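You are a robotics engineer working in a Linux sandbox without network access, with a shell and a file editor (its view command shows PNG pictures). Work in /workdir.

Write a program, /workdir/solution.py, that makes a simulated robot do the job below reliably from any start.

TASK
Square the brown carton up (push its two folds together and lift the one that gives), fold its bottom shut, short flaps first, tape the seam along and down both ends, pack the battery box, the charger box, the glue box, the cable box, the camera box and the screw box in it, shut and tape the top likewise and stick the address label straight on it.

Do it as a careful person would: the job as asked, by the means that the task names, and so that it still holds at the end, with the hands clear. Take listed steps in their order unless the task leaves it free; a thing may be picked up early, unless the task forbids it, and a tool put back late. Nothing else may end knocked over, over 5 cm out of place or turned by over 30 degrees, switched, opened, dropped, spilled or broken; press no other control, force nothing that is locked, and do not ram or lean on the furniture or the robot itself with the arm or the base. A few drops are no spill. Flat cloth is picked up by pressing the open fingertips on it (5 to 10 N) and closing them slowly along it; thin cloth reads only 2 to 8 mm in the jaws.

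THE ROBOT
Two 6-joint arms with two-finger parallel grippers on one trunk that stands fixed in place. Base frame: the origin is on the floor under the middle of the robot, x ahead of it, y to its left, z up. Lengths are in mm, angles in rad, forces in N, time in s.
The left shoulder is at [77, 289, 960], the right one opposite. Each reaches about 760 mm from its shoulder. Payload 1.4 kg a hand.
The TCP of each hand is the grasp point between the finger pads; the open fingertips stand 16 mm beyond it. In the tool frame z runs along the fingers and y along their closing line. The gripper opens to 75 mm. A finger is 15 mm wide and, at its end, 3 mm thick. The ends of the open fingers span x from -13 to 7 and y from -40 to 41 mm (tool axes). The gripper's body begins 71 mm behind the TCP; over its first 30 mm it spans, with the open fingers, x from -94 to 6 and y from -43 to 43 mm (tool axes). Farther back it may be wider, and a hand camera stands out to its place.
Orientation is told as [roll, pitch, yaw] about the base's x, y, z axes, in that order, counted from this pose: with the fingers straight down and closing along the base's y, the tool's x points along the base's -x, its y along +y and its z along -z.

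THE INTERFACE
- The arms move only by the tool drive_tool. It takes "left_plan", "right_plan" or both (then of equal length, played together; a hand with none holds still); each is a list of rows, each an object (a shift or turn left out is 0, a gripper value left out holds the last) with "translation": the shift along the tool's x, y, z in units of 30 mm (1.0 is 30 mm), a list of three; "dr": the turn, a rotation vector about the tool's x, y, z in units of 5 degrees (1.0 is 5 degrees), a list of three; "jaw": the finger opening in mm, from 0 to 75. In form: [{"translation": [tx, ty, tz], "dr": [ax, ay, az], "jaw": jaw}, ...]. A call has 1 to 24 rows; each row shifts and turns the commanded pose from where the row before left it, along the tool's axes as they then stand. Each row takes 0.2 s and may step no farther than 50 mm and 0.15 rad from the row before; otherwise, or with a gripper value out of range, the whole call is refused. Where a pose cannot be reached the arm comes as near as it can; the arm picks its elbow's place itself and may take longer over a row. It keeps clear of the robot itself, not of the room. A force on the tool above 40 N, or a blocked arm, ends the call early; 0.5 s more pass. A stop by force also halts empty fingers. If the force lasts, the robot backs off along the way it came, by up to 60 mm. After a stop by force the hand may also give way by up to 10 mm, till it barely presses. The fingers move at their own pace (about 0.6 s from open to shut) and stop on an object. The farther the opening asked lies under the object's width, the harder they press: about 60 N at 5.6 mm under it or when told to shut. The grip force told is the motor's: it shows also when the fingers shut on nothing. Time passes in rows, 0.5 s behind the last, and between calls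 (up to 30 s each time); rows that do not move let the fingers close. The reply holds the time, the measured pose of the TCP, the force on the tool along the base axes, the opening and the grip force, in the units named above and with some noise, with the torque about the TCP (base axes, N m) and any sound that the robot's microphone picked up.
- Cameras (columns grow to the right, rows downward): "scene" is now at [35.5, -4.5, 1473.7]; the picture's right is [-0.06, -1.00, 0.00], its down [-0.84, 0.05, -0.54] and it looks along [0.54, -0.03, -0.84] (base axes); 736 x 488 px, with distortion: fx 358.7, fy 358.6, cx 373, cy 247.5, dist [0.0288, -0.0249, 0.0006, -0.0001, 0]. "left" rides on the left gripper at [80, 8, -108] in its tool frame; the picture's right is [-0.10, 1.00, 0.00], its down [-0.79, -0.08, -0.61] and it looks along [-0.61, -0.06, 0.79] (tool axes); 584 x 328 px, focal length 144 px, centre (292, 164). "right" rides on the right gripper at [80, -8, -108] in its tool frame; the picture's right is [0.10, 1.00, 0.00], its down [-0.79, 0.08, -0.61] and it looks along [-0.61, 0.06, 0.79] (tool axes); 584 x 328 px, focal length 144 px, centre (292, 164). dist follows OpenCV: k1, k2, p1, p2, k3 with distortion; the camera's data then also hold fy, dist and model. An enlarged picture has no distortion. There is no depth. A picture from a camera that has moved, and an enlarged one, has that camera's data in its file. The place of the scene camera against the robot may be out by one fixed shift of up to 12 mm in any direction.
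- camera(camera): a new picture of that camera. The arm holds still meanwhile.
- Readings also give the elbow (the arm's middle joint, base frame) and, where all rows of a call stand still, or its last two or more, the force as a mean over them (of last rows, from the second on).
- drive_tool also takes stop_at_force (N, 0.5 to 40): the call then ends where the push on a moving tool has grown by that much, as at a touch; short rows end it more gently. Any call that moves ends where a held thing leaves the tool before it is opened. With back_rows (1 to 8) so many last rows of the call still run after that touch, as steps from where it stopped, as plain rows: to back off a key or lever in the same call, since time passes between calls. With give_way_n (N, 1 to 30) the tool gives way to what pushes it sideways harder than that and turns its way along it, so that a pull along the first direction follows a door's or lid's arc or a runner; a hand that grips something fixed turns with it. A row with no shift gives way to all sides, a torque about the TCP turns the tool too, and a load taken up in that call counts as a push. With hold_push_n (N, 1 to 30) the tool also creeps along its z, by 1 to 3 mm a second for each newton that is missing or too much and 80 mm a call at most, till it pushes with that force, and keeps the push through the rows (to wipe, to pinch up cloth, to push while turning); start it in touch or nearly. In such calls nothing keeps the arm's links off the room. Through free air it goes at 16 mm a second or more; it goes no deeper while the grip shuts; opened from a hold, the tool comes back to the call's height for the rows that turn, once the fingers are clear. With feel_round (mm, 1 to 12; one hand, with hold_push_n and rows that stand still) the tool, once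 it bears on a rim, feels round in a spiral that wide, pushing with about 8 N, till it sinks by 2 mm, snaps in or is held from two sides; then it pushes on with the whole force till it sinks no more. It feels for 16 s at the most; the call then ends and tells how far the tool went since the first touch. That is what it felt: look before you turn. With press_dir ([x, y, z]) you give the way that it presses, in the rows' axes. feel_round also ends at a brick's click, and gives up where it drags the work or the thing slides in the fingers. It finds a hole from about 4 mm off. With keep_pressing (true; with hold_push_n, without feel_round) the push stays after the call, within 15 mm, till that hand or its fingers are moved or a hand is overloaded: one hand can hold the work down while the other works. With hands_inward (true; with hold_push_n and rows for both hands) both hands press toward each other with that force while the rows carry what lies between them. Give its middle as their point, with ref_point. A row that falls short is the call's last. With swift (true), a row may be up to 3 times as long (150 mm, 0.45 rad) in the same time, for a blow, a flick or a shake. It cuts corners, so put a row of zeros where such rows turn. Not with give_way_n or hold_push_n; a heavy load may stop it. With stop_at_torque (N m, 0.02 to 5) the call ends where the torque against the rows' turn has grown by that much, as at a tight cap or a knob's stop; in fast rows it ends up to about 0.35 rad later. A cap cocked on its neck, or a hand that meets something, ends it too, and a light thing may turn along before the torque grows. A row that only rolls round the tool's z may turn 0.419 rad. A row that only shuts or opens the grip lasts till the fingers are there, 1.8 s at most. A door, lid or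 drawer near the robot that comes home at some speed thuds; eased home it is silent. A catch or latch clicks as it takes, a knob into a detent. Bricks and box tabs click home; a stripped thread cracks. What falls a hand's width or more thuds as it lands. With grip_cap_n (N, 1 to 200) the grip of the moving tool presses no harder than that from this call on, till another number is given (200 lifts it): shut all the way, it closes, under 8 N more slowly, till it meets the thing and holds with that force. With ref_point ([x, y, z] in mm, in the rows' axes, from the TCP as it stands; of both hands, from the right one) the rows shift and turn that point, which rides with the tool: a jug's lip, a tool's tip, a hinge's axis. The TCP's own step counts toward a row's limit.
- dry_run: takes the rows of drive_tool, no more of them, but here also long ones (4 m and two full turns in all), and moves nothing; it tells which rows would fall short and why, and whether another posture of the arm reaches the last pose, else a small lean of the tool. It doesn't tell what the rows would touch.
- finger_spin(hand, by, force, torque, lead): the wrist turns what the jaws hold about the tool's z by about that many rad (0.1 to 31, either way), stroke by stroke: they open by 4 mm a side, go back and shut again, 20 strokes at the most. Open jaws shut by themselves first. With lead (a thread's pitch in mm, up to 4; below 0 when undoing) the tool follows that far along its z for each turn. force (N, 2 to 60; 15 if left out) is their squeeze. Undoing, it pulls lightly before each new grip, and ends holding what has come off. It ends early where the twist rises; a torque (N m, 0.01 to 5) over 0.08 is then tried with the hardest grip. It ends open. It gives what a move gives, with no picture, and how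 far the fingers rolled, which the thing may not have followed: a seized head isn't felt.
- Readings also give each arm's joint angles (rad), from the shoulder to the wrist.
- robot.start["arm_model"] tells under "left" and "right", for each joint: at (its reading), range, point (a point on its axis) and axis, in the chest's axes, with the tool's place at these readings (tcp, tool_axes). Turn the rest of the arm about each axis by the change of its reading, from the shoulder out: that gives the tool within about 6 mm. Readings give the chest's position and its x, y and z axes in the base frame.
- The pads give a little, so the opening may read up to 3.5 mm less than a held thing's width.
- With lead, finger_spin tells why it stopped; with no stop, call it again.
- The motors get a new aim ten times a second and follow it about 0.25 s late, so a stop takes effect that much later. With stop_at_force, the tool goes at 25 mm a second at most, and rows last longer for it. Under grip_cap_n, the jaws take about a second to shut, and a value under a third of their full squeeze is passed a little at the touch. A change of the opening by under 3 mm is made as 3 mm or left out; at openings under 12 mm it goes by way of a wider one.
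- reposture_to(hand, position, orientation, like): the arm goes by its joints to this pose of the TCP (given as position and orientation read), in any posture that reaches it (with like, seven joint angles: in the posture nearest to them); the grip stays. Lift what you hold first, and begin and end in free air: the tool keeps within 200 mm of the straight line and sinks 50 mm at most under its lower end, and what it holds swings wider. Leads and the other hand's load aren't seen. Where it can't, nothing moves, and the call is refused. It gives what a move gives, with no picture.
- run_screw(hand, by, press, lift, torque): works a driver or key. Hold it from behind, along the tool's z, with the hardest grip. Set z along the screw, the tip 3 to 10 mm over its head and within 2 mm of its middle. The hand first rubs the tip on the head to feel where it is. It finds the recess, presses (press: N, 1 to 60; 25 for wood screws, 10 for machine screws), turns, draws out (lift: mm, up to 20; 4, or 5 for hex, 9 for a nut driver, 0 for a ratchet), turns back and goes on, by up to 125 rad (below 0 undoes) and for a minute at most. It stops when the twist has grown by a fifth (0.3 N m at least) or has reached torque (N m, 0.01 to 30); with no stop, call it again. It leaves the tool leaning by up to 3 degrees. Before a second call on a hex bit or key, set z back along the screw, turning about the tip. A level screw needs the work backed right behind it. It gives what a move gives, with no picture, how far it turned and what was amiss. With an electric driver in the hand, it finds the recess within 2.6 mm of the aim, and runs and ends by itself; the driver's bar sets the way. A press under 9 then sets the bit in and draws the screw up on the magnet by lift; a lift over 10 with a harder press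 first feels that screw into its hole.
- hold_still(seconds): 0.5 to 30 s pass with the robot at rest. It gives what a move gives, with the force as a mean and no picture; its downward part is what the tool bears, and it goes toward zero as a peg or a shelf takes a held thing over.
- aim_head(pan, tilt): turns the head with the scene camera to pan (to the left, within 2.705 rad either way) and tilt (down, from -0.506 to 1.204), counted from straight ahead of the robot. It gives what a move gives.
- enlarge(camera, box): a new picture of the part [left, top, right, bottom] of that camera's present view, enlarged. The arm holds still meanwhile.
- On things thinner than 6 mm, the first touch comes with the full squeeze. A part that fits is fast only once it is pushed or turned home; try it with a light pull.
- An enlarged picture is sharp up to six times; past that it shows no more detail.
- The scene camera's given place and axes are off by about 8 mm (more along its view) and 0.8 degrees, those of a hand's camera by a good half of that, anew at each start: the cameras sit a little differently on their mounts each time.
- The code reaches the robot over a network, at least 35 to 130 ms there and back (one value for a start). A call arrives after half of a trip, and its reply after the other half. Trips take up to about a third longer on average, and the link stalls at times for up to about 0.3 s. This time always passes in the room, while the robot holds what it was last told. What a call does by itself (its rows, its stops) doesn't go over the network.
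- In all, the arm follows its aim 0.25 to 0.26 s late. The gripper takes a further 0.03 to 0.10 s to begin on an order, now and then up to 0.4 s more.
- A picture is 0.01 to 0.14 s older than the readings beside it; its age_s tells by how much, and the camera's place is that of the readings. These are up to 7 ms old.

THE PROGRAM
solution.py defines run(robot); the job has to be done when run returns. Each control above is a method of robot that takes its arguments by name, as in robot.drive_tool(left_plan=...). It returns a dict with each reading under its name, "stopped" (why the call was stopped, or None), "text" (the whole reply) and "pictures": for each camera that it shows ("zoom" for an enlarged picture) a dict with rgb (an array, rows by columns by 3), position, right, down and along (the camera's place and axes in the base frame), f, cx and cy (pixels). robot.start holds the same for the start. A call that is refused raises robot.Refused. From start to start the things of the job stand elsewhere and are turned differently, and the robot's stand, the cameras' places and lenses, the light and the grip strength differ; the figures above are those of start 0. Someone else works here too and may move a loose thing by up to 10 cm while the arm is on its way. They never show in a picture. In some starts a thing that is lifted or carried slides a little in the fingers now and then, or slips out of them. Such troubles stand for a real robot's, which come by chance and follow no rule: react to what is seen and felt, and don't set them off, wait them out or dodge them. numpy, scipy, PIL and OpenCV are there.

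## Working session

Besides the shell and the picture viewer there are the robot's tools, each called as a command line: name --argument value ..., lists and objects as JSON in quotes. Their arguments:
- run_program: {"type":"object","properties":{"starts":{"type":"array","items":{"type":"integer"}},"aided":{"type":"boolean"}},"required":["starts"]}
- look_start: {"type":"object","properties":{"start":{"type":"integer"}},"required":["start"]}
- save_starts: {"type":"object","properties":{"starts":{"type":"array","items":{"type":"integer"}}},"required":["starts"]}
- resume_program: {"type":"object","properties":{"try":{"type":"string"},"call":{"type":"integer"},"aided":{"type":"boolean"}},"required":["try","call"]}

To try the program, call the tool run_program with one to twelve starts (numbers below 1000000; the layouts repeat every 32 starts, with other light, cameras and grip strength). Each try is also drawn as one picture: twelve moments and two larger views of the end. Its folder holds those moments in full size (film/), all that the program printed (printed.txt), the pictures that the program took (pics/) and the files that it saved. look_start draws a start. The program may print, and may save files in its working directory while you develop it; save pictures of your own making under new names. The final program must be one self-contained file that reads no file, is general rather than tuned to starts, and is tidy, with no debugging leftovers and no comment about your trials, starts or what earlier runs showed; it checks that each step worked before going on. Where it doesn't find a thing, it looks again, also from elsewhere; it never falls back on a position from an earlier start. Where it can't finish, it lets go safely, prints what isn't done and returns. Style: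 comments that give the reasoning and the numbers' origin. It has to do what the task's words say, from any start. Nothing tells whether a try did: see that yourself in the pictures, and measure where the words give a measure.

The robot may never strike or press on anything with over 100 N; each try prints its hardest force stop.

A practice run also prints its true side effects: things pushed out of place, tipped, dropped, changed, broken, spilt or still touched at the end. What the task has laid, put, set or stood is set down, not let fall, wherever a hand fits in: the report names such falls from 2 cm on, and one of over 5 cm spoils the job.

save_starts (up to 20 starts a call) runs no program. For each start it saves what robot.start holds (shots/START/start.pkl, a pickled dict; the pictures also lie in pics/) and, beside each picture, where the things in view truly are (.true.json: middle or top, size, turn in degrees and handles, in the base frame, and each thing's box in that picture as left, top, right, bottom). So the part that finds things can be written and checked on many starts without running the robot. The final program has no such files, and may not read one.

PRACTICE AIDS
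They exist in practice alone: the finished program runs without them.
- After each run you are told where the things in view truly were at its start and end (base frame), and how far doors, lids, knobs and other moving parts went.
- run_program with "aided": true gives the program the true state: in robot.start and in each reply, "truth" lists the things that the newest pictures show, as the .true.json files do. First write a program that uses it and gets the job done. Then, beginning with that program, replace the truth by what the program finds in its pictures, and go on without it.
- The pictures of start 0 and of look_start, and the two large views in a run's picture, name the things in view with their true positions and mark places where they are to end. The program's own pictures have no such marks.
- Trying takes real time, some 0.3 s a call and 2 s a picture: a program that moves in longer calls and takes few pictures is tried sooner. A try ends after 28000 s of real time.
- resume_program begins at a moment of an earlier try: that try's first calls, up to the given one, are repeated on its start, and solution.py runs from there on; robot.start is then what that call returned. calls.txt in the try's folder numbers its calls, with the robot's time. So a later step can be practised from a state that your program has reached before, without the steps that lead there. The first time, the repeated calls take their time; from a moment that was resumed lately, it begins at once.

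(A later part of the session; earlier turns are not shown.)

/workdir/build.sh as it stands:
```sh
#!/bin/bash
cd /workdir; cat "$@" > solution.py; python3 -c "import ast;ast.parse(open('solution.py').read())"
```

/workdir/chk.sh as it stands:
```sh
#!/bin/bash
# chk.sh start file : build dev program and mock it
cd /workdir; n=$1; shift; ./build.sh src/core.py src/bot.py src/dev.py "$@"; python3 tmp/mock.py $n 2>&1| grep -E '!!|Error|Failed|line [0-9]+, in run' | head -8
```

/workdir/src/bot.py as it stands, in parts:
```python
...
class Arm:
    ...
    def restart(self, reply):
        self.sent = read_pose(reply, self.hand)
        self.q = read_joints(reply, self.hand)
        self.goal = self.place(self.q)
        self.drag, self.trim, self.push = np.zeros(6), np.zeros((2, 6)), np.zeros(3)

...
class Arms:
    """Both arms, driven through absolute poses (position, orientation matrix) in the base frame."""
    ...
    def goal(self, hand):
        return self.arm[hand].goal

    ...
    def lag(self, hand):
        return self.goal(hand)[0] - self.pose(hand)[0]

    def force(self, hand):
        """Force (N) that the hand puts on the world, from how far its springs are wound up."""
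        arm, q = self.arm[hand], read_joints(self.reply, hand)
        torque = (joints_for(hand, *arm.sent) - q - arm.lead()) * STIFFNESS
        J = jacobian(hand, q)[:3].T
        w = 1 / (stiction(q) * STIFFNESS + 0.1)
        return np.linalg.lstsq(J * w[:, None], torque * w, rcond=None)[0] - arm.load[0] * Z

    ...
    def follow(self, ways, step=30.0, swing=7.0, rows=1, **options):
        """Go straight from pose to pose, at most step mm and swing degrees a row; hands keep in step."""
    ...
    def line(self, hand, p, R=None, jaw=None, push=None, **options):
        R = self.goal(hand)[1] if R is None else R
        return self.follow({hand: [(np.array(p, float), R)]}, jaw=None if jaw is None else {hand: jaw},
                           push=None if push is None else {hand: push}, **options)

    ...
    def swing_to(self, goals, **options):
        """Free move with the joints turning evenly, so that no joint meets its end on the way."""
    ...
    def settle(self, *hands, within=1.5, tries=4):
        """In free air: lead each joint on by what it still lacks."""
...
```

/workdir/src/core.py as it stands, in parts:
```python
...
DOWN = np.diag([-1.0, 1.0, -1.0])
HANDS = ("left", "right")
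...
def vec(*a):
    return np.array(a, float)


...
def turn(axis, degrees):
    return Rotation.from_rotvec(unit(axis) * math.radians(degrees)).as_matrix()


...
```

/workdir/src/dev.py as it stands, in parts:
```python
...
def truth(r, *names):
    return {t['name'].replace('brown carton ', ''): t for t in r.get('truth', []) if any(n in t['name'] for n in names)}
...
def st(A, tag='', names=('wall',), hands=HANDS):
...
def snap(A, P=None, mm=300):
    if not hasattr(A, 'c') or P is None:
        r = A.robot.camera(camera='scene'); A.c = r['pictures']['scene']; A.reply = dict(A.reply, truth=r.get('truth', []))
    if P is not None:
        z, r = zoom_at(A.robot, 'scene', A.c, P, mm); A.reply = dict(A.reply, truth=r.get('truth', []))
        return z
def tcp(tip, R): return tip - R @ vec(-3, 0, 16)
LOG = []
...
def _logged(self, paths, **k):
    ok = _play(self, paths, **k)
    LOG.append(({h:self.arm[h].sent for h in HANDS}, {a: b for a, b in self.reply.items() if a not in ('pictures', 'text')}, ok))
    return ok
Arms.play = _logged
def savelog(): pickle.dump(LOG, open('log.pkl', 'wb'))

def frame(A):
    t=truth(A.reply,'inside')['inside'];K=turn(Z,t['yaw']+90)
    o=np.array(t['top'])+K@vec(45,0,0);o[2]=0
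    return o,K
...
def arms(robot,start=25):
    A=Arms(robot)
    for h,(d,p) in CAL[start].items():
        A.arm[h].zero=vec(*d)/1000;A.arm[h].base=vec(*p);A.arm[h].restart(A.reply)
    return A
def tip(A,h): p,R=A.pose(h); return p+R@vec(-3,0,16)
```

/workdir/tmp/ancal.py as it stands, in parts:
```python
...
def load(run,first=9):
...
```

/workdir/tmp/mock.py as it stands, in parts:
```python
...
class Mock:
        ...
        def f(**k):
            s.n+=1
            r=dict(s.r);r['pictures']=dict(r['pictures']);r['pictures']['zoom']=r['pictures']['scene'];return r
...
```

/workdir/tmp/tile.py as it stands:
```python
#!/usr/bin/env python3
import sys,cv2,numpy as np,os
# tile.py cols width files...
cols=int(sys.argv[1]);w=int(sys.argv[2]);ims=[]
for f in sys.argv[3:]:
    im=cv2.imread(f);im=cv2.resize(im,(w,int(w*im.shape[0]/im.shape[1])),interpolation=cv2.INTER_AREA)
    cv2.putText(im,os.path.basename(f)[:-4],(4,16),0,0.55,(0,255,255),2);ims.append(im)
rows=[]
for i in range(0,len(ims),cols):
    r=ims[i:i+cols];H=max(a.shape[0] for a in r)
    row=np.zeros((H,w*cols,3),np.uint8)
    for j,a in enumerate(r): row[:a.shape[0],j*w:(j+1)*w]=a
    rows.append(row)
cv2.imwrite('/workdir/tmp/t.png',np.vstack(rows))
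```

run_program --starts '[25]' --aided true

```text
start 25: the program ran to its end; ended at 27 s after 23 calls; force stops 0; side effects: order carton front bottom is still touched; picture: runs/018_start25/film.png
truly, at the start (base frame, mm): battery box middle [387.0, 116.0, 749.0], turned -144.0 degrees; brown carton inside top [445.0, -105.0, 828.0], turned -90.0 degrees; charger box middle [601.0, 267.0, 757.0], turned 140.0 degrees; glue box middle [444.0, 211.0, 753.0], turned -178.0 degrees; cable box middle [515.0, 85.0, 752.0], turned -2.0 degrees; camera box middle [432.0, 336.0, 751.0], turned -15.0 degrees; screw box middle [550.0, 158.0, 750.0], turned -67.0 degrees; address label middle [665.0, 150.0, 815.0], turned -90.0 degrees; brown carton left bottom flap middle [400.0, -70.0, 749.0], turned to 0.0 degrees (shut 90.0, open 0.0); brown carton front bottom flap middle [396.0, -105.0, 742.0], turned to 0.0 degrees (shut 90.0, open 0.0); brown carton left wall middle [490.0, -70.0, 749.0], turned to 2.0 degrees (shut 90.0, open 0.0); brown carton back bottom flap middle [396.0, -275.0, 752.0], turned to 0.0 degrees (shut 90.0, open 0.0); brown carton back wall middle [490.0, -275.0, 752.0], turned to 178.0 degrees (shut 90.0, open 0.0); brown carton left top flap middle [580.0, -70.0, 749.0], turned to 0.0 degrees (shut 90.0, open 0.0); brown carton front top flap middle [584.0, -105.0, 742.0], turned to 0.0 degrees (shut 90.0, open 0.0); brown carton back top flap middle [584.0, -275.0, 752.0], turned to 0.0 degrees (shut 90.0, open 0.0)
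truly, at the end (base frame, mm): brown carton middle [494.0, -104.0, 742.0], turned -90.0 degrees; battery box middle [387.0, 116.0, 749.0], turned -144.0 degrees; brown carton inside top [449.0, -105.0, 829.0], turned -90.0 degrees; charger box middle [601.0, 267.0, 757.0], turned 140.0 degrees; glue box middle [444.0, 211.0, 753.0], turned -178.0 degrees; cable box middle [515.0, 85.0, 752.0], turned -2.0 degrees; camera box middle [432.0, 336.0, 751.0], turned -15.0 degrees; screw box middle [550.0, 158.0, 750.0], turned -67.0 degrees; address label middle [665.0, 150.0, 815.0], turned -90.0 degrees; brown carton front bottom flap middle [400.0, -105.0, 742.0], turned to -0.1 degrees (shut 90.0, open 0.0); brown carton left bottom flap middle [404.0, -70.0, 749.0], turned to 0.0 degrees (shut 90.0, open 0.0); brown carton right wall middle [495.0, -310.0, 745.0], turned to 2.0 degrees (shut 90.0, open 0.0); brown carton back wall middle [495.0, -274.0, 752.0], turned to 178.0 degrees (shut 90.0, open 0.0); brown carton right bottom flap middle [405.0, -310.0, 745.0], turned to -0.0 degrees (shut 90.0, open 0.0); brown carton right top flap middle [585.0, -309.0, 745.0], turned to -0.0 degrees (shut 90.0, open 0.0); brown carton left wall middle [494.0, -69.0, 749.0], turned to 2.0 degrees (shut 90.0, open 0.0)
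truly, parts that move: brown carton left bottom flap turns from 90 (shut) to 0 (open) degrees: 0 at the start, 0 to 0.1 on the way, 0 at the end; brown carton front bottom flap turns from 90 (shut) to 0 (open) degrees: 0 at the start, -0.1 to 0 on the way, -0.1 at the end; brown carton left wall turns from 90 (shut) to 0 (open) degrees: 2 at the start, 2 to 2 on the way, 2 at the end; brown carton back bottom flap turns from 90 (shut) to 0 (open) degrees: 0 at the start, 0 to 0 on the way, 0 at the end; brown carton back wall turns from 90 (shut) to 0 (open) degrees: 178 at the start, 178 to 178 on the way, 178 at the end; brown carton left top flap turns from 90 (shut) to 0 (open) degrees: 0 at the start, 0 to 0 on the way, 0 at the end; brown carton front top flap turns from 90 (shut) to 0 (open) degrees: 0 at the start, 0 to 0 on the way, 0 at the end; brown carton back top flap turns from 90 (shut) to 0 (open) degrees: 0 at the start, 0 to 0 on the way, 0 at the end
table t=14 l:p[ 323 -118  756] lag[ 0 -3 -9] F[ 3 -4 -5] w0.0 r:p[ 482 -424  755] lag[ 1  1 -6] F[ 1  0 -1] w0.0 |back wall 178|left wall 2
744.6162246155425 741.9214728825955
[-0.2  -1.23  1.42]
[ 1.24 -3.56  2.8 ]
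[1.4  1.44 1.  ]
in t=20 l:p[ 351 -122  762] lag[0 1 0] F[0 0 0] w0.0 r:p[ 482 -423  754] lag[ 1  0 -5] F[ 1  0 -1] w0.0 |inside [449.0, -106.0, 828.0] -90.0 |back wall 178|left wall 2
[ 358.66 -131.13  750.73]
press t=22 l:p[ 347 -120  755] lag[4 0 4] F[  2   1 -11] w0.0 r:p[ 483 -422  754] lag[ 0  0 -5] F[ 0  0 -1] w0.0 |inside [449.0, -106.0, 828.0] -90.0 |back wall 178|left wall 2
[ 354.27 -129.75  743.83]
in t=24 l:p[ 347 -120  755] lag[4 0 4] F[  2   1 -11] w0.0 r:p[ 488 -401  756] lag[-1 -3 -2] F[ 0  2 -1] w0.0 |inside [449.0, -106.0, 829.0] -90.0 |back wall 178|left wall 2
5 t=25 r:p[ 492 -397  768] lag[-2 -3 -3] F[0 2 0] w0.0 |inside [449.0, -105.0, 829.0] -90.0 |left B 0|left wall 2
10 t=26 r:p[ 489 -386  784] lag[  1 -12  -5] F[0 0 1] w0.0 |inside [449.0, -105.0, 829.0] -90.0 |left B 0|left wall 2
15 t=27 r:p[ 490 -382  797] lag[  0 -11  -4] F[0 1 0] w0.0 |inside [449.0, -105.0, 828.0] -90.0 |left B 0|left wall 2
```

```bash
cd /workdir; python3 - <<'E'
d=open('src/dev.py').read()
d=d.replace('''    return ok
Arms.play = _logged
def savelog(): pickle.dump(LOG, open('log.pkl', 'wb'))
''','''    STATES.append((self.reply['t'], {h: copy.deepcopy(vars(self.arm[h])) for h in HANDS}))
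    return ok
Arms.play = _logged
import copy, base64
STATES = []
def savelog():
    pickle.dump(LOG, open('log.pkl', 'wb')); pickle.dump(STATES, open('states.pkl', 'wb'))
def restore(A):
    if 'OLD' in globals() and A.reply['t'] > 0:
        STATES.extend(s for s in pickle.loads(base64.b64decode(OLD)) if s[0] <= A.reply['t'] + 0.05)
        for h in HANDS: vars(A.arm[h]).update(copy.deepcopy(STATES[-1][1][h]))
def logged(f):
    def run(robot):
        try: f(robot)
        finally: savelog()
    return run
''')
d=d.replace('''A.arm[h].restart(A.reply)
    return A''','''A.arm[h].restart(A.reply)
    restore(A)
    return A''')
open('src/dev.py','w').write(d)
E
cat > res.sh <<'E'
#!/bin/bash
# res.sh TRYDIR file... : build dev program for resume_program, with the arms' state of that try embedded
cd /workdir; t=$1; shift
python3 -c "
import base64;print('OLD=%r'%base64.b64encode(open('runs/$t/states.pkl','rb').read()))" > tmp/old.py
./build.sh src/core.py src/bot.py src/dev.py tmp/old.py "$@"
E
chmod +x res.sh; cat runs/018_start25/calls.txt | head -30
cat > tmp/e5.py <<'E'
@logged
def run(robot):
    A=arms(robot)
    C=vec(490,-150,800)
    RL=turn(Y,-34)@turn(X,-25)@turn(Z,-90)@DOWN; RR=turn(Y,-10)@turn(X,40)@DOWN
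    A.swing_to({'left':(vec(400,100,900),DOWN),'right':(tcp(vec(460,-415,840),RR),RR)},jaw={'left':0,'right':0})
    snap(A,C,350)
    o,K=frame(A);P=lambda y,z,x=0:o+K@vec(x,y,z)
    A.swing_to({'left':(tcp(P(-25,800,-160),RL),RL)})
    A.follow({'left':[(tcp(P(-25,765,-160),RL),RL)],'right':[(tcp(P(-305,760,-35),RR),RR)]})
    A.settle(*HANDS)
    A.follow({'left':[(tcp(P(-25,736,-160),RL),RL)],'right':[(tcp(P(-305,736,-35),RR),RR)]},step=4);st(A,'table')
    zl=tip(A,'left')[2];zr=tip(A,'right')[2];print(zl,zr)
    A.line('left',tcp(P(-25,zl+6,-150),RL));A.settle('left')
    A.line('left',tcp(P(-25,zl+6,-131),RL),step=4);A.settle('left');print(tip(A,'left'))
    A.line('left',tcp(P(-25,zl+3,-131),RL),push=vec(3,0,-14),rows=5);st(A,'press',('left wall','inside'),['left']);print(tip(A,'left'))
    o,K=frame(A)
    A.line('right',tcp(P(-305,zr,-35),RR),RR,step=10)
    A.line('right',tcp(P(-288,zr,-35),RR),RR,push=4*Y,step=4);st(A,'in',('left wall','inside'),['right'])
    def at(th,f=1):
        t=math.radians(th)
        fold=P(-120-172*math.cos(t),zr+2+172*math.sin(t),-35)
        tp=fold+RR[:,2]*min(4+th,25)
        A.line('right',tcp(tp,RR),RR,push=f*vec(0,4 if th<12 else 2,1.5*math.cos(t)),step=6);st(A,th,('left wall','inside','left bottom'),['right'])
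    for th in [5,10,15,20,30,40,50,60,70,80,90]:
        at(th)
        if th>10 and truth(A.reply,'left wall')['left wall']['now']<4: return
    snap(A,C,350)
    for th in [80,70,60,50]: at(th,0)
E
./chk.sh 25 tmp/e5.py
```

```text
1 3.0 s drive_tool
2 3.1 s camera
3 3.2 s enlarge
4 7.0 s drive_tool
5 8.2 s drive_tool
6 9.0 s drive_tool
7 9.7 s drive_tool
8 10.5 s drive_tool
9 11.3 s drive_tool
10 13.5 s drive_tool
11 14.3 s drive_tool
12 15.1 s drive_tool
13 16.0 s drive_tool
14 16.8 s drive_tool
15 17.5 s drive_tool
16 19.1 s drive_tool
17 19.9 s drive_tool
18 21.5 s drive_tool
19 22.3 s drive_tool
20 23.9 s drive_tool
21 24.9 s drive_tool
22 26.1 s drive_tool
23 27.3 s drive_tool
```

run_program --starts '[25]' --aided true

```text
start 25: the program ran to its end; ended at 28 s after 23 calls; force stops 0; side effects: order carton front bottom is still touched; picture: runs/019_start25/film.png
truly, at the start (base frame, mm): battery box middle [387.0, 116.0, 749.0], turned -144.0 degrees; brown carton inside top [445.0, -105.0, 828.0], turned -90.0 degrees; charger box middle [601.0, 267.0, 757.0], turned 140.0 degrees; glue box middle [444.0, 211.0, 753.0], turned -178.0 degrees; cable box middle [515.0, 85.0, 752.0], turned -2.0 degrees; camera box middle [432.0, 336.0, 751.0], turned -15.0 degrees; screw box middle [550.0, 158.0, 750.0], turned -67.0 degrees; address label middle [665.0, 150.0, 815.0], turned -90.0 degrees; brown carton left bottom flap middle [400.0, -70.0, 749.0], turned to 0.0 degrees (shut 90.0, open 0.0); brown carton front bottom flap middle [396.0, -105.0, 742.0], turned to 0.0 degrees (shut 90.0, open 0.0); brown carton left wall middle [490.0, -70.0, 749.0], turned to 2.0 degrees (shut 90.0, open 0.0); brown carton back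 bottom flap middle [396.0, -275.0, 752.0], turned to 0.0 degrees (shut 90.0, open 0.0); brown carton back wall middle [490.0, -275.0, 752.0], turned to 178.0 degrees (shut 90.0, open 0.0); brown carton left top flap middle [580.0, -70.0, 749.0], turned to 0.0 degrees (shut 90.0, open 0.0); brown carton front top flap middle [584.0, -105.0, 742.0], turned to 0.0 degrees (shut 90.0, open 0.0); brown carton back top flap middle [584.0, -275.0, 752.0], turned to 0.0 degrees (shut 90.0, open 0.0)
truly, at the end (base frame, mm): brown carton middle [498.0, -106.0, 742.0], turned -89.0 degrees; battery box middle [387.0, 116.0, 749.0], turned -144.0 degrees; brown carton inside top [453.0, -107.0, 828.0], turned -89.0 degrees; charger box middle [601.0, 267.0, 757.0], turned 140.0 degrees; glue box middle [444.0, 211.0, 753.0], turned -178.0 degrees; cable box middle [515.0, 85.0, 752.0], turned -2.0 degrees; camera box middle [432.0, 336.0, 751.0], turned -15.0 degrees; screw box middle [550.0, 158.0, 750.0], turned -67.0 degrees; address label middle [665.0, 150.0, 815.0], turned -90.0 degrees; brown carton front bottom flap middle [404.0, -107.0, 742.0], turned to -0.1 degrees (shut 90.0, open 0.0); brown carton left bottom flap middle [408.0, -72.0, 749.0], turned to -0.7 degrees (shut 90.0, open 0.0); brown carton right wall middle [500.0, -312.0, 745.0], turned to 2.0 degrees (shut 90.0, open 0.0); brown carton right bottom flap middle [410.0, -312.0, 745.0], turned to -0.0 degrees (shut 90.0, open 0.0); brown carton back wall middle [500.0, -276.0, 752.0], turned to 178.0 degrees (shut 90.0, open 0.0); brown carton back bottom flap middle [406.0, -277.0, 752.0], turned to 0.0 degrees (shut 90.0, open 0.0); brown carton left wall middle [498.0, -71.0, 749.0], turned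 to 2.0 degrees (shut 90.0, open 0.0)
truly, parts that move: brown carton left bottom flap turns from 90 (shut) to 0 (open) degrees: 0 at the start, -0.7 to 0.2 on the way, -0.7 at the end; brown carton front bottom flap turns from 90 (shut) to 0 (open) degrees: 0 at the start, -0.1 to 0 on the way, -0.1 at the end; brown carton left wall turns from 90 (shut) to 0 (open) degrees: 2 at the start, 2 to 2 on the way, 2 at the end; brown carton back bottom flap turns from 90 (shut) to 0 (open) degrees: 0 at the start, 0 to 0 on the way, 0 at the end; brown carton back wall turns from 90 (shut) to 0 (open) degrees: 178 at the start, 178 to 178 on the way, 178 at the end; brown carton left top flap turns from 90 (shut) to 0 (open) degrees: 0 at the start, 0 to 0 on the way, 0 at the end; brown carton front top flap turns from 90 (shut) to 0 (open) degrees: 0 at the start, 0 to 0 on the way, 0 at the end; brown carton back top flap turns from 90 (shut) to 0 (open) degrees: 0 at the start, 0 to 0 on the way, 0 at the end
table t=14 l:p[ 324 -122  756] lag[-1  2 -9] F[ 1 -2 -2] w0.0 r:p[ 451 -421  754] lag[-1  1 -7] F[ 0  0 -1] w0.0 |back wall 178|left wall 2
745.4536454620588 742.53668040841
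[ 360.72 -133.47  754.76]
press t=22 l:p[ 347 -117  754] lag[ 4 -3  6] F[  3   0 -12] w0.0 |inside [452.0, -109.0, 828.0] -90.0 |left wall 2
[ 354.26 -126.76  742.41]
in t=24 r:p[ 458 -404  757] lag[-1 -3 -3] F[ 0  4 -1] w0.0 |inside [453.0, -108.0, 829.0] -90.0 |left wall 2
5 t=25 r:p[ 457 -393  773] lag[  1 -12  -8] F[0 2 0] w0.0 |inside [453.0, -107.0, 829.0] -89.0 |left B -1|left wall 2
10 t=26 r:p[ 455 -379  786] lag[  3 -21 -11] F[0 0 0] w0.0 |inside [453.0, -107.0, 828.0] -89.0 |left B -1|left wall 2
15 t=28 r:p[ 457 -379  795] lag[  2 -15  -9] F[ 0  0 -1] w0.0 |inside [453.0, -107.0, 828.0] -89.0 |left B -1|left wall 2
```

```bash
cd /workdir; tail -8 runs/019_start25/calls.txt
cat > tmp/e6.py <<'E'
@logged
def run(robot):
    A=arms(robot)
    C=vec(490,-150,800)
    RR=A.goal('right')[1];zr=742.5
    snap(A,C,350)
    o,K=frame(A);P=lambda y,z,x=0:o+K@vec(x,y,z)
    A.line('right',tcp(P(-300,zr,-35),RR),RR,push=-4*Z,rows=3);print(tip(A,'right'))
    A.line('right',tcp(P(-286,zr,-35),RR),RR,push=vec(0,6,-4),step=3);print(tip(A,'right'));st(A,'in',('left wall','inside'),['right'])
    robot.camera(camera='right')
    def at(th,f=1):
        t=math.radians(th)
        fold=P(-120-172*math.cos(t),zr+2+172*math.sin(t),-35)
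        tp=fold+RR[:,2]*min(4+th,25)
        A.line('right',tcp(tp,RR),RR,push=f*vec(0,3 if th<12 else 1.5,1*math.cos(t)),step=4);st(A,th,('left wall','inside','left bottom'),['right'])
    for th in [3,6,10,15,20,30,40,50,60,70,80,90]:
        at(th)
        if th>10 and truth(A.reply,'left wall')['left wall']['now']<4: return
    snap(A,C,350)
    for th in [80,70,60,50]: at(th,0)
E
./res.sh 019_start25 tmp/e6.py
```

```text
16 19.1 s drive_tool
17 19.9 s drive_tool
18 21.5 s drive_tool
19 22.5 s drive_tool
20 24.1 s drive_tool
21 25.1 s drive_tool
22 26.3 s drive_tool
23 27.5 s drive_tool
```

resume_program --try "019_start25" --call 18 --aided true

```text
start 25: the program ran to its end; ended at 55 s after 22 calls; force stops 0; side effects: order carton front bottom is still touched; order carton right is still touched; picture: runs/020_start25/film.png
truly, at the start (base frame, mm): battery box middle [387.0, 116.0, 749.0], turned -144.0 degrees; brown carton inside top [445.0, -105.0, 828.0], turned -90.0 degrees; charger box middle [601.0, 267.0, 757.0], turned 140.0 degrees; glue box middle [444.0, 211.0, 753.0], turned -178.0 degrees; cable box middle [515.0, 85.0, 752.0], turned -2.0 degrees; camera box middle [432.0, 336.0, 751.0], turned -15.0 degrees; screw box middle [550.0, 158.0, 750.0], turned -67.0 degrees; address label middle [665.0, 150.0, 815.0], turned -90.0 degrees; brown carton left bottom flap middle [400.0, -70.0, 749.0], turned to 0.0 degrees (shut 90.0, open 0.0); brown carton front bottom flap middle [396.0, -105.0, 742.0], turned to 0.0 degrees (shut 90.0, open 0.0); brown carton left wall middle [490.0, -70.0, 749.0], turned to 2.0 degrees (shut 90.0, open 0.0); brown carton back bottom flap middle [396.0, -275.0, 752.0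], turned to 0.0 degrees (shut 90.0, open 0.0); brown carton back wall middle [490.0, -275.0, 752.0], turned to 178.0 degrees (shut 90.0, open 0.0); brown carton left top flap middle [580.0, -70.0, 749.0], turned to 0.0 degrees (shut 90.0, open 0.0); brown carton front top flap middle [584.0, -105.0, 742.0], turned to 0.0 degrees (shut 90.0, open 0.0); brown carton back top flap middle [584.0, -275.0, 752.0], turned to 0.0 degrees (shut 90.0, open 0.0)
truly, at the end (base frame, mm): brown carton middle [501.0, -101.0, 742.0], turned -88.0 degrees; battery box middle [387.0, 116.0, 749.0], turned -144.0 degrees; brown carton inside top [456.0, -103.0, 828.0], turned -88.0 degrees; charger box middle [601.0, 267.0, 757.0], turned 140.0 degrees; glue box middle [444.0, 211.0, 753.0], turned -178.0 degrees; cable box middle [515.0, 85.0, 752.0], turned -2.0 degrees; camera box middle [432.0, 336.0, 751.0], turned -15.0 degrees; screw box middle [550.0, 158.0, 750.0], turned -67.0 degrees; address label middle [665.0, 150.0, 815.0], turned -90.0 degrees; brown carton front bottom flap middle [407.0, -105.0, 742.0], turned to -0.1 degrees (shut 90.0, open 0.0); brown carton right bottom flap middle [417.0, -279.0, 808.0], turned to -0.0 degrees (shut 90.0, open 0.0); brown carton right wall middle [507.0, -276.0, 809.0], turned to 50.9 degrees (shut 90.0, open 0.0); brown carton left bottom flap middle [409.0, -36.0, 811.0], turned to -0.7 degrees (shut 90.0, open 0.0); brown carton back bottom flap middle [411.0, -212.0, 878.0], turned to 0.0 degrees (shut 90.0, open 0.0); brown carton back wall middle [505.0, -208.0, 878.0], turned to 129.1 degrees (shut 90.0, open 0.0); brown carton right top flap middle [597.0, -273.0, 808.0], turned to 0.0 degrees (shut 90.0, open 0.0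)
truly, parts that move: brown carton left bottom flap turns from 90 (shut) to 0 (open) degrees: 0 at the start, -0.7 to 0.2 on the way, -0.7 at the end; brown carton front bottom flap turns from 90 (shut) to 0 (open) degrees: 0 at the start, -0.1 to 0.1 on the way, -0.1 at the end; brown carton left wall turns from 90 (shut) to 0 (open) degrees: 2 at the start, 2 to 93.6 on the way, 93.6 at the end; brown carton back bottom flap turns from 90 (shut) to 0 (open) degrees: 0 at the start, 0 to 0 on the way, 0 at the end; brown carton back wall turns from 90 (shut) to 0 (open) degrees: 178 at the start, 86.4 to 178 on the way, 129.1 at the end; brown carton left top flap turns from 90 (shut) to 0 (open) degrees: 0 at the start, 0 to 0 on the way, 0 at the end; brown carton front top flap turns from 90 (shut) to 0 (open) degrees: 0 at the start, 0 to 0 on the way, 0 at the end; brown carton back top flap turns from 90 (shut) to 0 (open) degrees: 0 at the start, 0 to 0 on the way, 0 at the end
[ 456.91 -408.62  742.39]
[ 461.56 -393.06  744.01]
in t=24 r:p[ 457 -403  756] lag[ 0 -2 -2] F[ 0  5 -3] w0.0 |inside [452.0, -108.0, 828.0] -90.0 |left wall 2
3 t=26 r:p[ 457 -404  761] lag[ 1 -3 -1] F[0 2 1] w0.0 |inside [452.0, -108.0, 829.0] -90.0 |left B -1|left wall 4
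6 t=27 r:p[ 457 -403  770] lag[ 1 -1 -3] F[0 3 1] w0.0 |inside [453.0, -108.0, 829.0] -90.0 |left B -1|left wall 7
10 t=28 r:p[ 458 -401  777] lag[ 1  1 -2] F[0 3 1] w0.0 |inside [453.0, -108.0, 829.0] -90.0 |left B -1|left wall 9
15 t=29 r:p[ 461 -399  785] lag[-2  6  1] F[0 3 0] w0.0 |inside [454.0, -107.0, 829.0] -89.0 |left B -1|left wall 12
20 t=30 r:p[ 464 -394  796] lag[-4  9  0] F[0 4 0] w0.0 |inside [454.0, -106.0, 829.0] -89.0 |left B -1|left wall 16
30 t=33 r:p[ 466 -383  824] lag[-5 11  0] F[-1  4  0] w0.0 |inside [455.0, -105.0, 828.0] -89.0 |left B -1|left wall 26
40 t=35 r:p[ 466 -368  848] lag[-6 13 -1] F[ 0  5 -1] w0.0 |inside [455.0, -104.0, 828.0] -88.0 |left B -1|left wall 36
50 t=37 r:p[ 468 -346  873] lag[-7 12 -4] F[-1  4 -1] w0.0 |inside [456.0, -103.0, 828.0] -88.0 |left B -1|left wall 46
60 t=39 r:p[ 466 -313  890] lag[-6  4 -4] F[-1  2 -1] w0.0 |inside [456.0, -103.0, 828.0] -88.0 |left B -1|left wall 60
70 t=42 r:p[ 463 -283  899] lag[-3  0  0] F[-1  1  1] w0.0 |inside [456.0, -103.0, 829.0] -88.0 |left B -1|left wall 71
80 t=44 r:p[ 462 -253  906] lag[-2  0  1] F[0 1 1] w0.0 |inside [456.0, -103.0, 829.0] -88.0 |left B -1|left wall 82
90 t=46 r:p[ 461 -223  909] lag[-1  0  1] F[0 1 0] w0.0 |inside [456.0, -103.0, 828.0] -88.0 |left B -1|left wall 94
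80 t=48 r:p[ 459 -255  905] lag[1 2 1] F[0 1 0] w0.0 |inside [456.0, -103.0, 828.0] -88.0 |left B -1
70 t=50 r:p[ 460 -284  896] lag[1 2 2] F[0 0 0] w0.0 |inside [456.0, -103.0, 828.0] -88.0 |left B -1
60 t=53 r:p[ 459 -312  883] lag[1 3 3] F[0 1 1] w0.0 |inside [456.0, -103.0, 828.0] -88.0 |left B -1
50 t=55 r:p[ 459 -335  867] lag[2 1 2] F[0 0 0] w0.0 |inside [456.0, -103.0, 828.0] -88.0 |left B -1
```

```bash
cd /workdir
ls runs/020_start25/pics; tail -22 runs/020_start25/calls.txt | tr '\n' ';'; python3 tmp/tile.py 2 736 runs/020_start25/pics/*zoom.png runs/020_start25/pics/*[1-9]_right.png | tail -1
```

```text
023_scene.json
023_scene.png
024_zoom.json
024_zoom.png
027_right.json
027_right.png
043_zoom.json
043_zoom.png
19 21.6 s camera;20 21.7 s enlarge;21 22.9 s drive_tool;22 24.5 s drive_tool;23 24.6 s camera;24 25.6 s drive_tool;25 26.6 s drive_tool;26 27.8 s drive_tool;27 29.2 s drive_tool;28 30.5 s drive_tool;29 32.7 s drive_tool;30 34.9 s drive_tool;31 37.1 s drive_tool;32 39.3 s drive_tool;33 41.5 s drive_tool;34 43.7 s drive_tool;35 45.9 s drive_tool;36 46.0 s enlarge;37 48.2 s drive_tool;38 50.4 s drive_tool;39 52.6 s drive_tool;40 54.8 s drive_tool;
```

View /workdir/tmp/t.png

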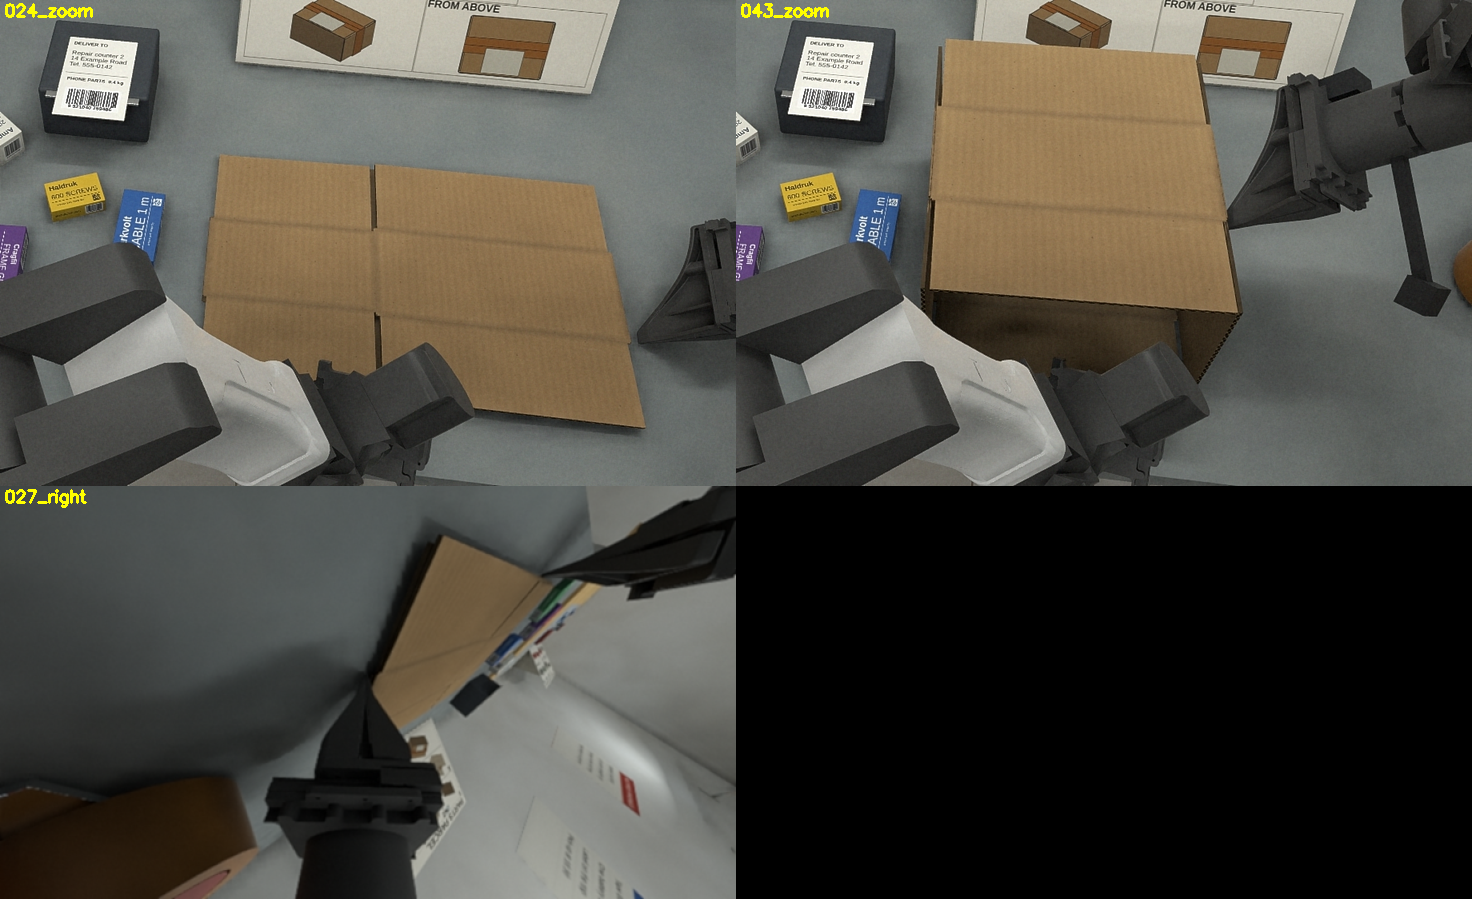

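```bash
cd /workdir; cat > tmp/e7.py <<'E'
def wall(A):
    T=truth(A.reply,' wall')
    for k in ('left wall','right wall'):
        if k in T: return T[k]['now']
    return 180-T['back wall']['now']
@logged
def run(robot):
    A=arms(robot)
    RR=A.goal('right')[1];zr=742.5
    snap(A)
    o,K=frame(A);P=lambda y,z,x=0:o+K@vec(x,y,z)
    def at(th,f=1):
        t=math.radians(th)
        tp=P(-120-150*math.cos(t)-8*math.sin(t),744+150*math.sin(t)-8*math.cos(t),-20)
        A.line('right',tcp(tp,RR),RR,push=f*1.5*vec(0,math.sin(t),math.cos(t)),step=8);print(th,'wall',wall(A),A.force('right').round(1),A.lag('right').round(),truth(A.reply,'inside')['inside']['top'])
    for top in (120,145,165):
        for th in range(90,top+1,15): at(th)
        A.reply=robot.hold_still(seconds=2)
        for th in range(top-15,30,-15):
            at(th,0)
            if wall(A)>th+10: break
        A.reply=robot.hold_still(seconds=5);print('rest',wall(A))
        for t2 in range(th,90,20): at(t2)
E
./res.sh 020_start25 tmp/e7.py
```

```text
(no output)
```

resume_program --try "020_start25" --call 36 --aided true

```text
start 25: the program ran to its end; ended at 122 s after 41 calls; force stops 0; side effects: order carton front bottom is still touched; picture: runs/021_start25/film.png
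truly, at the start (base frame, mm): battery box middle [387.0, 116.0, 749.0], turned -144.0 degrees; brown carton inside top [445.0, -105.0, 828.0], turned -90.0 degrees; charger box middle [601.0, 267.0, 757.0], turned 140.0 degrees; glue box middle [444.0, 211.0, 753.0], turned -178.0 degrees; cable box middle [515.0, 85.0, 752.0], turned -2.0 degrees; camera box middle [432.0, 336.0, 751.0], turned -15.0 degrees; screw box middle [550.0, 158.0, 750.0], turned -67.0 degrees; address label middle [665.0, 150.0, 815.0], turned -90.0 degrees; brown carton left bottom flap middle [400.0, -70.0, 749.0], turned to 0.0 degrees (shut 90.0, open 0.0); brown carton front bottom flap middle [396.0, -105.0, 742.0], turned to 0.0 degrees (shut 90.0, open 0.0); brown carton left wall middle [490.0, -70.0, 749.0], turned to 2.0 degrees (shut 90.0, open 0.0); brown carton back bottom flap middle [396.0, -275.0, 752.0], turned to 0.0 degrees (shut 90.0, open 0.0); brown carton back wall middle [490.0, -275.0, 752.0], turned to 178.0 degrees (shut 90.0, open 0.0); brown carton left top flap middle [580.0, -70.0, 749.0], turned to 0.0 degrees (shut 90.0, open 0.0); brown carton front top flap middle [584.0, -105.0, 742.0], turned to 0.0 degrees (shut 90.0, open 0.0); brown carton back top flap middle [584.0, -275.0, 752.0], turned to 0.0 degrees (shut 90.0, open 0.0)
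truly, at the end (base frame, mm): brown carton middle [510.0, -75.0, 742.0], turned -86.0 degrees; battery box middle [387.0, 116.0, 749.0], turned -144.0 degrees; brown carton inside top [466.0, -78.0, 828.0], turned -86.0 degrees; charger box middle [601.0, 267.0, 757.0], turned 140.0 degrees; glue box middle [444.0, 211.0, 753.0], turned -178.0 degrees; cable box middle [515.0, 95.0, 752.0], turned 4.0 degrees; camera box middle [432.0, 336.0, 751.0], turned -15.0 degrees; screw box middle [550.0, 158.0, 750.0], turned -67.0 degrees; address label middle [665.0, 150.0, 815.0], turned -90.0 degrees; brown carton front bottom flap middle [417.0, -81.0, 742.0], turned to 0.7 degrees (shut 90.0, open 0.0); brown carton right wall middle [518.0, -191.0, 829.0], turned to 93.4 degrees (shut 90.0, open 0.0); brown carton right bottom flap middle [428.0, -197.0, 828.0], turned to -0.1 degrees (shut 90.0, open 0.0); brown carton right top flap middle [608.0, -186.0, 828.0], turned to 0.0 degrees (shut 90.0, open 0.0); brown carton back bottom flap middle [416.0, -71.0, 915.0], turned to 0.0 degrees (shut 90.0, open 0.0); brown carton left bottom flap middle [413.0, 46.0, 828.0], turned to 0.1 degrees (shut 90.0, open 0.0); brown carton back wall middle [510.0, -65.0, 915.0], turned to 86.6 degrees (shut 90.0, open 0.0)
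truly, parts that move: brown carton left bottom flap turns from 90 (shut) to 0 (open) degrees: 0 at the start, -0.7 to 0.1 on the way, 0.1 at the end; brown carton front bottom flap turns from 90 (shut) to 0 (open) degrees: 0 at the start, -0.2 to 1.7 on the way, 0.7 at the end; brown carton left wall turns from 90 (shut) to 0 (open) degrees: 2 at the start, 2 to 93.6 on the way, 93.6 at the end; brown carton back bottom flap turns from 90 (shut) to 0 (open) degrees: 0 at the start, 0 to 0 on the way, 0 at the end; brown carton back wall turns from 90 (shut) to 0 (open) degrees: 178 at the start, 45 to 178 on the way, 86.6 at the end; brown carton left top flap turns from 90 (shut) to 0 (open) degrees: 0 at the start, 0 to 0 on the way, 0 at the end; brown carton front top flap turns from 90 (shut) to 0 (open) degrees: 0 at the start, 0 to 0 on the way, 0 at the end; brown carton back top flap turns from 90 (shut) to 0 (open) degrees: 0 at the start, -7.6 to 0 on the way, -1.2 at the end
90 wall 89.3 [0.7 0.8 0.5] [ 5. -3.  0.] [456.0, -103.0, 829.0]
105 wall 102.4 [0.  1.1 0. ] [ 0. -1.  1.] [456.0, -103.0, 829.0]
120 wall 117.8 [-0.2  0.8 -0.1] [-1. -1.  1.] [456.0, -103.0, 828.0]
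105 wall 102.8 [0.1 0.1 0.4] [1. 1. 1.] [456.0, -103.0, 828.0]
90 wall 87.8 [ 0.  -0.1  1. ] [2. 1. 2.] [456.0, -103.0, 828.0]
75 wall 73.4 [ 0.2 -0.1  0.3] [1. 0. 2.] [456.0, -103.0, 828.0]
60 wall 59.4 [ 0.4  0.1 -1.2] [-0. -0.  0.] [456.0, -103.0, 828.0]
45 wall 55.9 [ 0.4  0.2 -1. ] [ 1. -0.  1.] [456.0, -103.0, 828.0]
rest 55.9
45 wall 55.9 [ 0.2  1.  -0.1] [ 0. -2. -0.] [457.0, -103.0, 828.0]
65 wall 65.0 [-0.1  0.2 -0.1] [-1. -5. -3.] [457.0, -103.0, 828.0]
85 wall 84.4 [-0.3  0.3 -0.2] [-0. -5. -2.] [457.0, -103.0, 828.0]
90 wall 89.5 [ 0.   0.1 -0.5] [ 0. -6. -2.] [457.0, -103.0, 828.0]
105 wall 103.6 [-0.2  0.   0.5] [ 0. -4.  0.] [457.0, -103.0, 828.0]
120 wall 118.0 [-0.   0.6 -0.2] [ 0. -2.  0.] [457.0, -103.0, 828.0]
135 wall 132.7 [ 0.3  0.9 -0.9] [ 1. -0.  1.] [457.0, -103.0, 828.0]
130 wall 128.6 [0.3 0.  0.1] [1. 0. 1.] [457.0, -103.0, 829.0]
115 wall 113.2 [ 0.3  0.4 -0. ] [1. 1. 0.] [457.0, -103.0, 828.0]
100 wall 98.8 [ 0.3 -0.4  0.3] [ 1. -1.  0.] [457.0, -103.0, 828.0]
85 wall 83.5 [ 0.3  0.  -0.1] [ 1. -0.  1.] [457.0, -103.0, 828.0]
70 wall 81.6 [ 0.3  0.  -0.2] [1. 0. 1.] [457.0, -103.0, 828.0]
rest 81.6
70 wall 81.6 [ 0.3  0.7 -0.5] [ 1. -4. -1.] [457.0, -103.0, 828.0]
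90 wall 89.6 [-0.1  0.2 -0.3] [ 1. -6. -1.] [457.0, -103.0, 828.0]
105 wall 103.6 [ 0.2  0.7 -1. ] [-0. -4. -1.] [457.0, -103.0, 828.0]
120 wall 118.2 [ 0.1  0.4 -0. ] [ 1. -3.  1.] [457.0, -103.0, 828.0]
135 wall 133.3 [ 0.3  0.3 -0.7] [ 1. -3.  1.] [457.0, -103.0, 828.0]
150 wall 135.0 [  3.7  10.  -12.3] [ -2.  14. -24.] [460.0, -99.0, 828.0]
165 wall 135.0 [  6.9  16.3 -21. ] [ -9.  19. -56.] [466.0, -88.0, 828.0]
150 wall 135.0 [ 1.2  3.3 -8.6] [ -8.  -4. -25.] [466.0, -78.0, 829.0]
135 wall 126.0 [ 0.6  0.2 -1.6] [ 2. -2. -3.] [466.0, -78.0, 828.0]
120 wall 109.4 [ 0.5  0.2 -0.3] [ 3. -0. -1.] [466.0, -78.0, 828.0]
105 wall 94.4 [ 0.5  0.1 -0. ] [1. 0. 0.] [466.0, -78.0, 828.0]
90 wall 93.4 [ 0.5 -0.3  0.2] [ 2. -1.  0.] [466.0, -78.0, 828.0]
75 wall 93.4 [ 0.3 -0.1  0.1] [ 0. -0.  1.] [466.0, -78.0, 828.0]
rest 93.4
75 wall 93.4 [ 0.5  0.8 -0.9] [ 2. -5. -2.] [466.0, -78.0, 828.0]
```

```bash
cd /workdir
tail -2 runs/021_start25/calls.txt; python3 - <<'E'
import pickle,cv2,numpy as np
k=pickle.load(open('/workdir/tmp/gunpics.pkl','rb'))
print(type(k),len(k))
it=k.items() if isinstance(k,dict) else enumerate(k)
ims=[]
for n,v in it:
    c=v if isinstance(v,dict) and 'rgb' in v else next((x for x in v if isinstance(x,dict) and 'rgb' in x),None)
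    if c is not None: print(n,c['rgb'].shape,round(c['f'])); ims.append(cv2.resize(c['rgb'][...,::-1],(736,440)))
ims=ims[:6]
while len(ims)%2: ims.append(ims[0]*0)
cv2.imwrite('/workdir/tmp/t.png',np.vstack([np.hstack(ims[i:i+2]) for i in range(0,len(ims),2)]))
E
```

```text
76 121.4 s hold_still
77 122.2 s drive_tool
<class 'list'> 7
0 (488, 736, 3) 354
1 (488, 736, 3) 354
2 (488, 736, 3) 354
3 (488, 736, 3) 354
4 (488, 736, 3) 354
5 (488, 736, 3) 354
6 (488, 736, 3) 354
```

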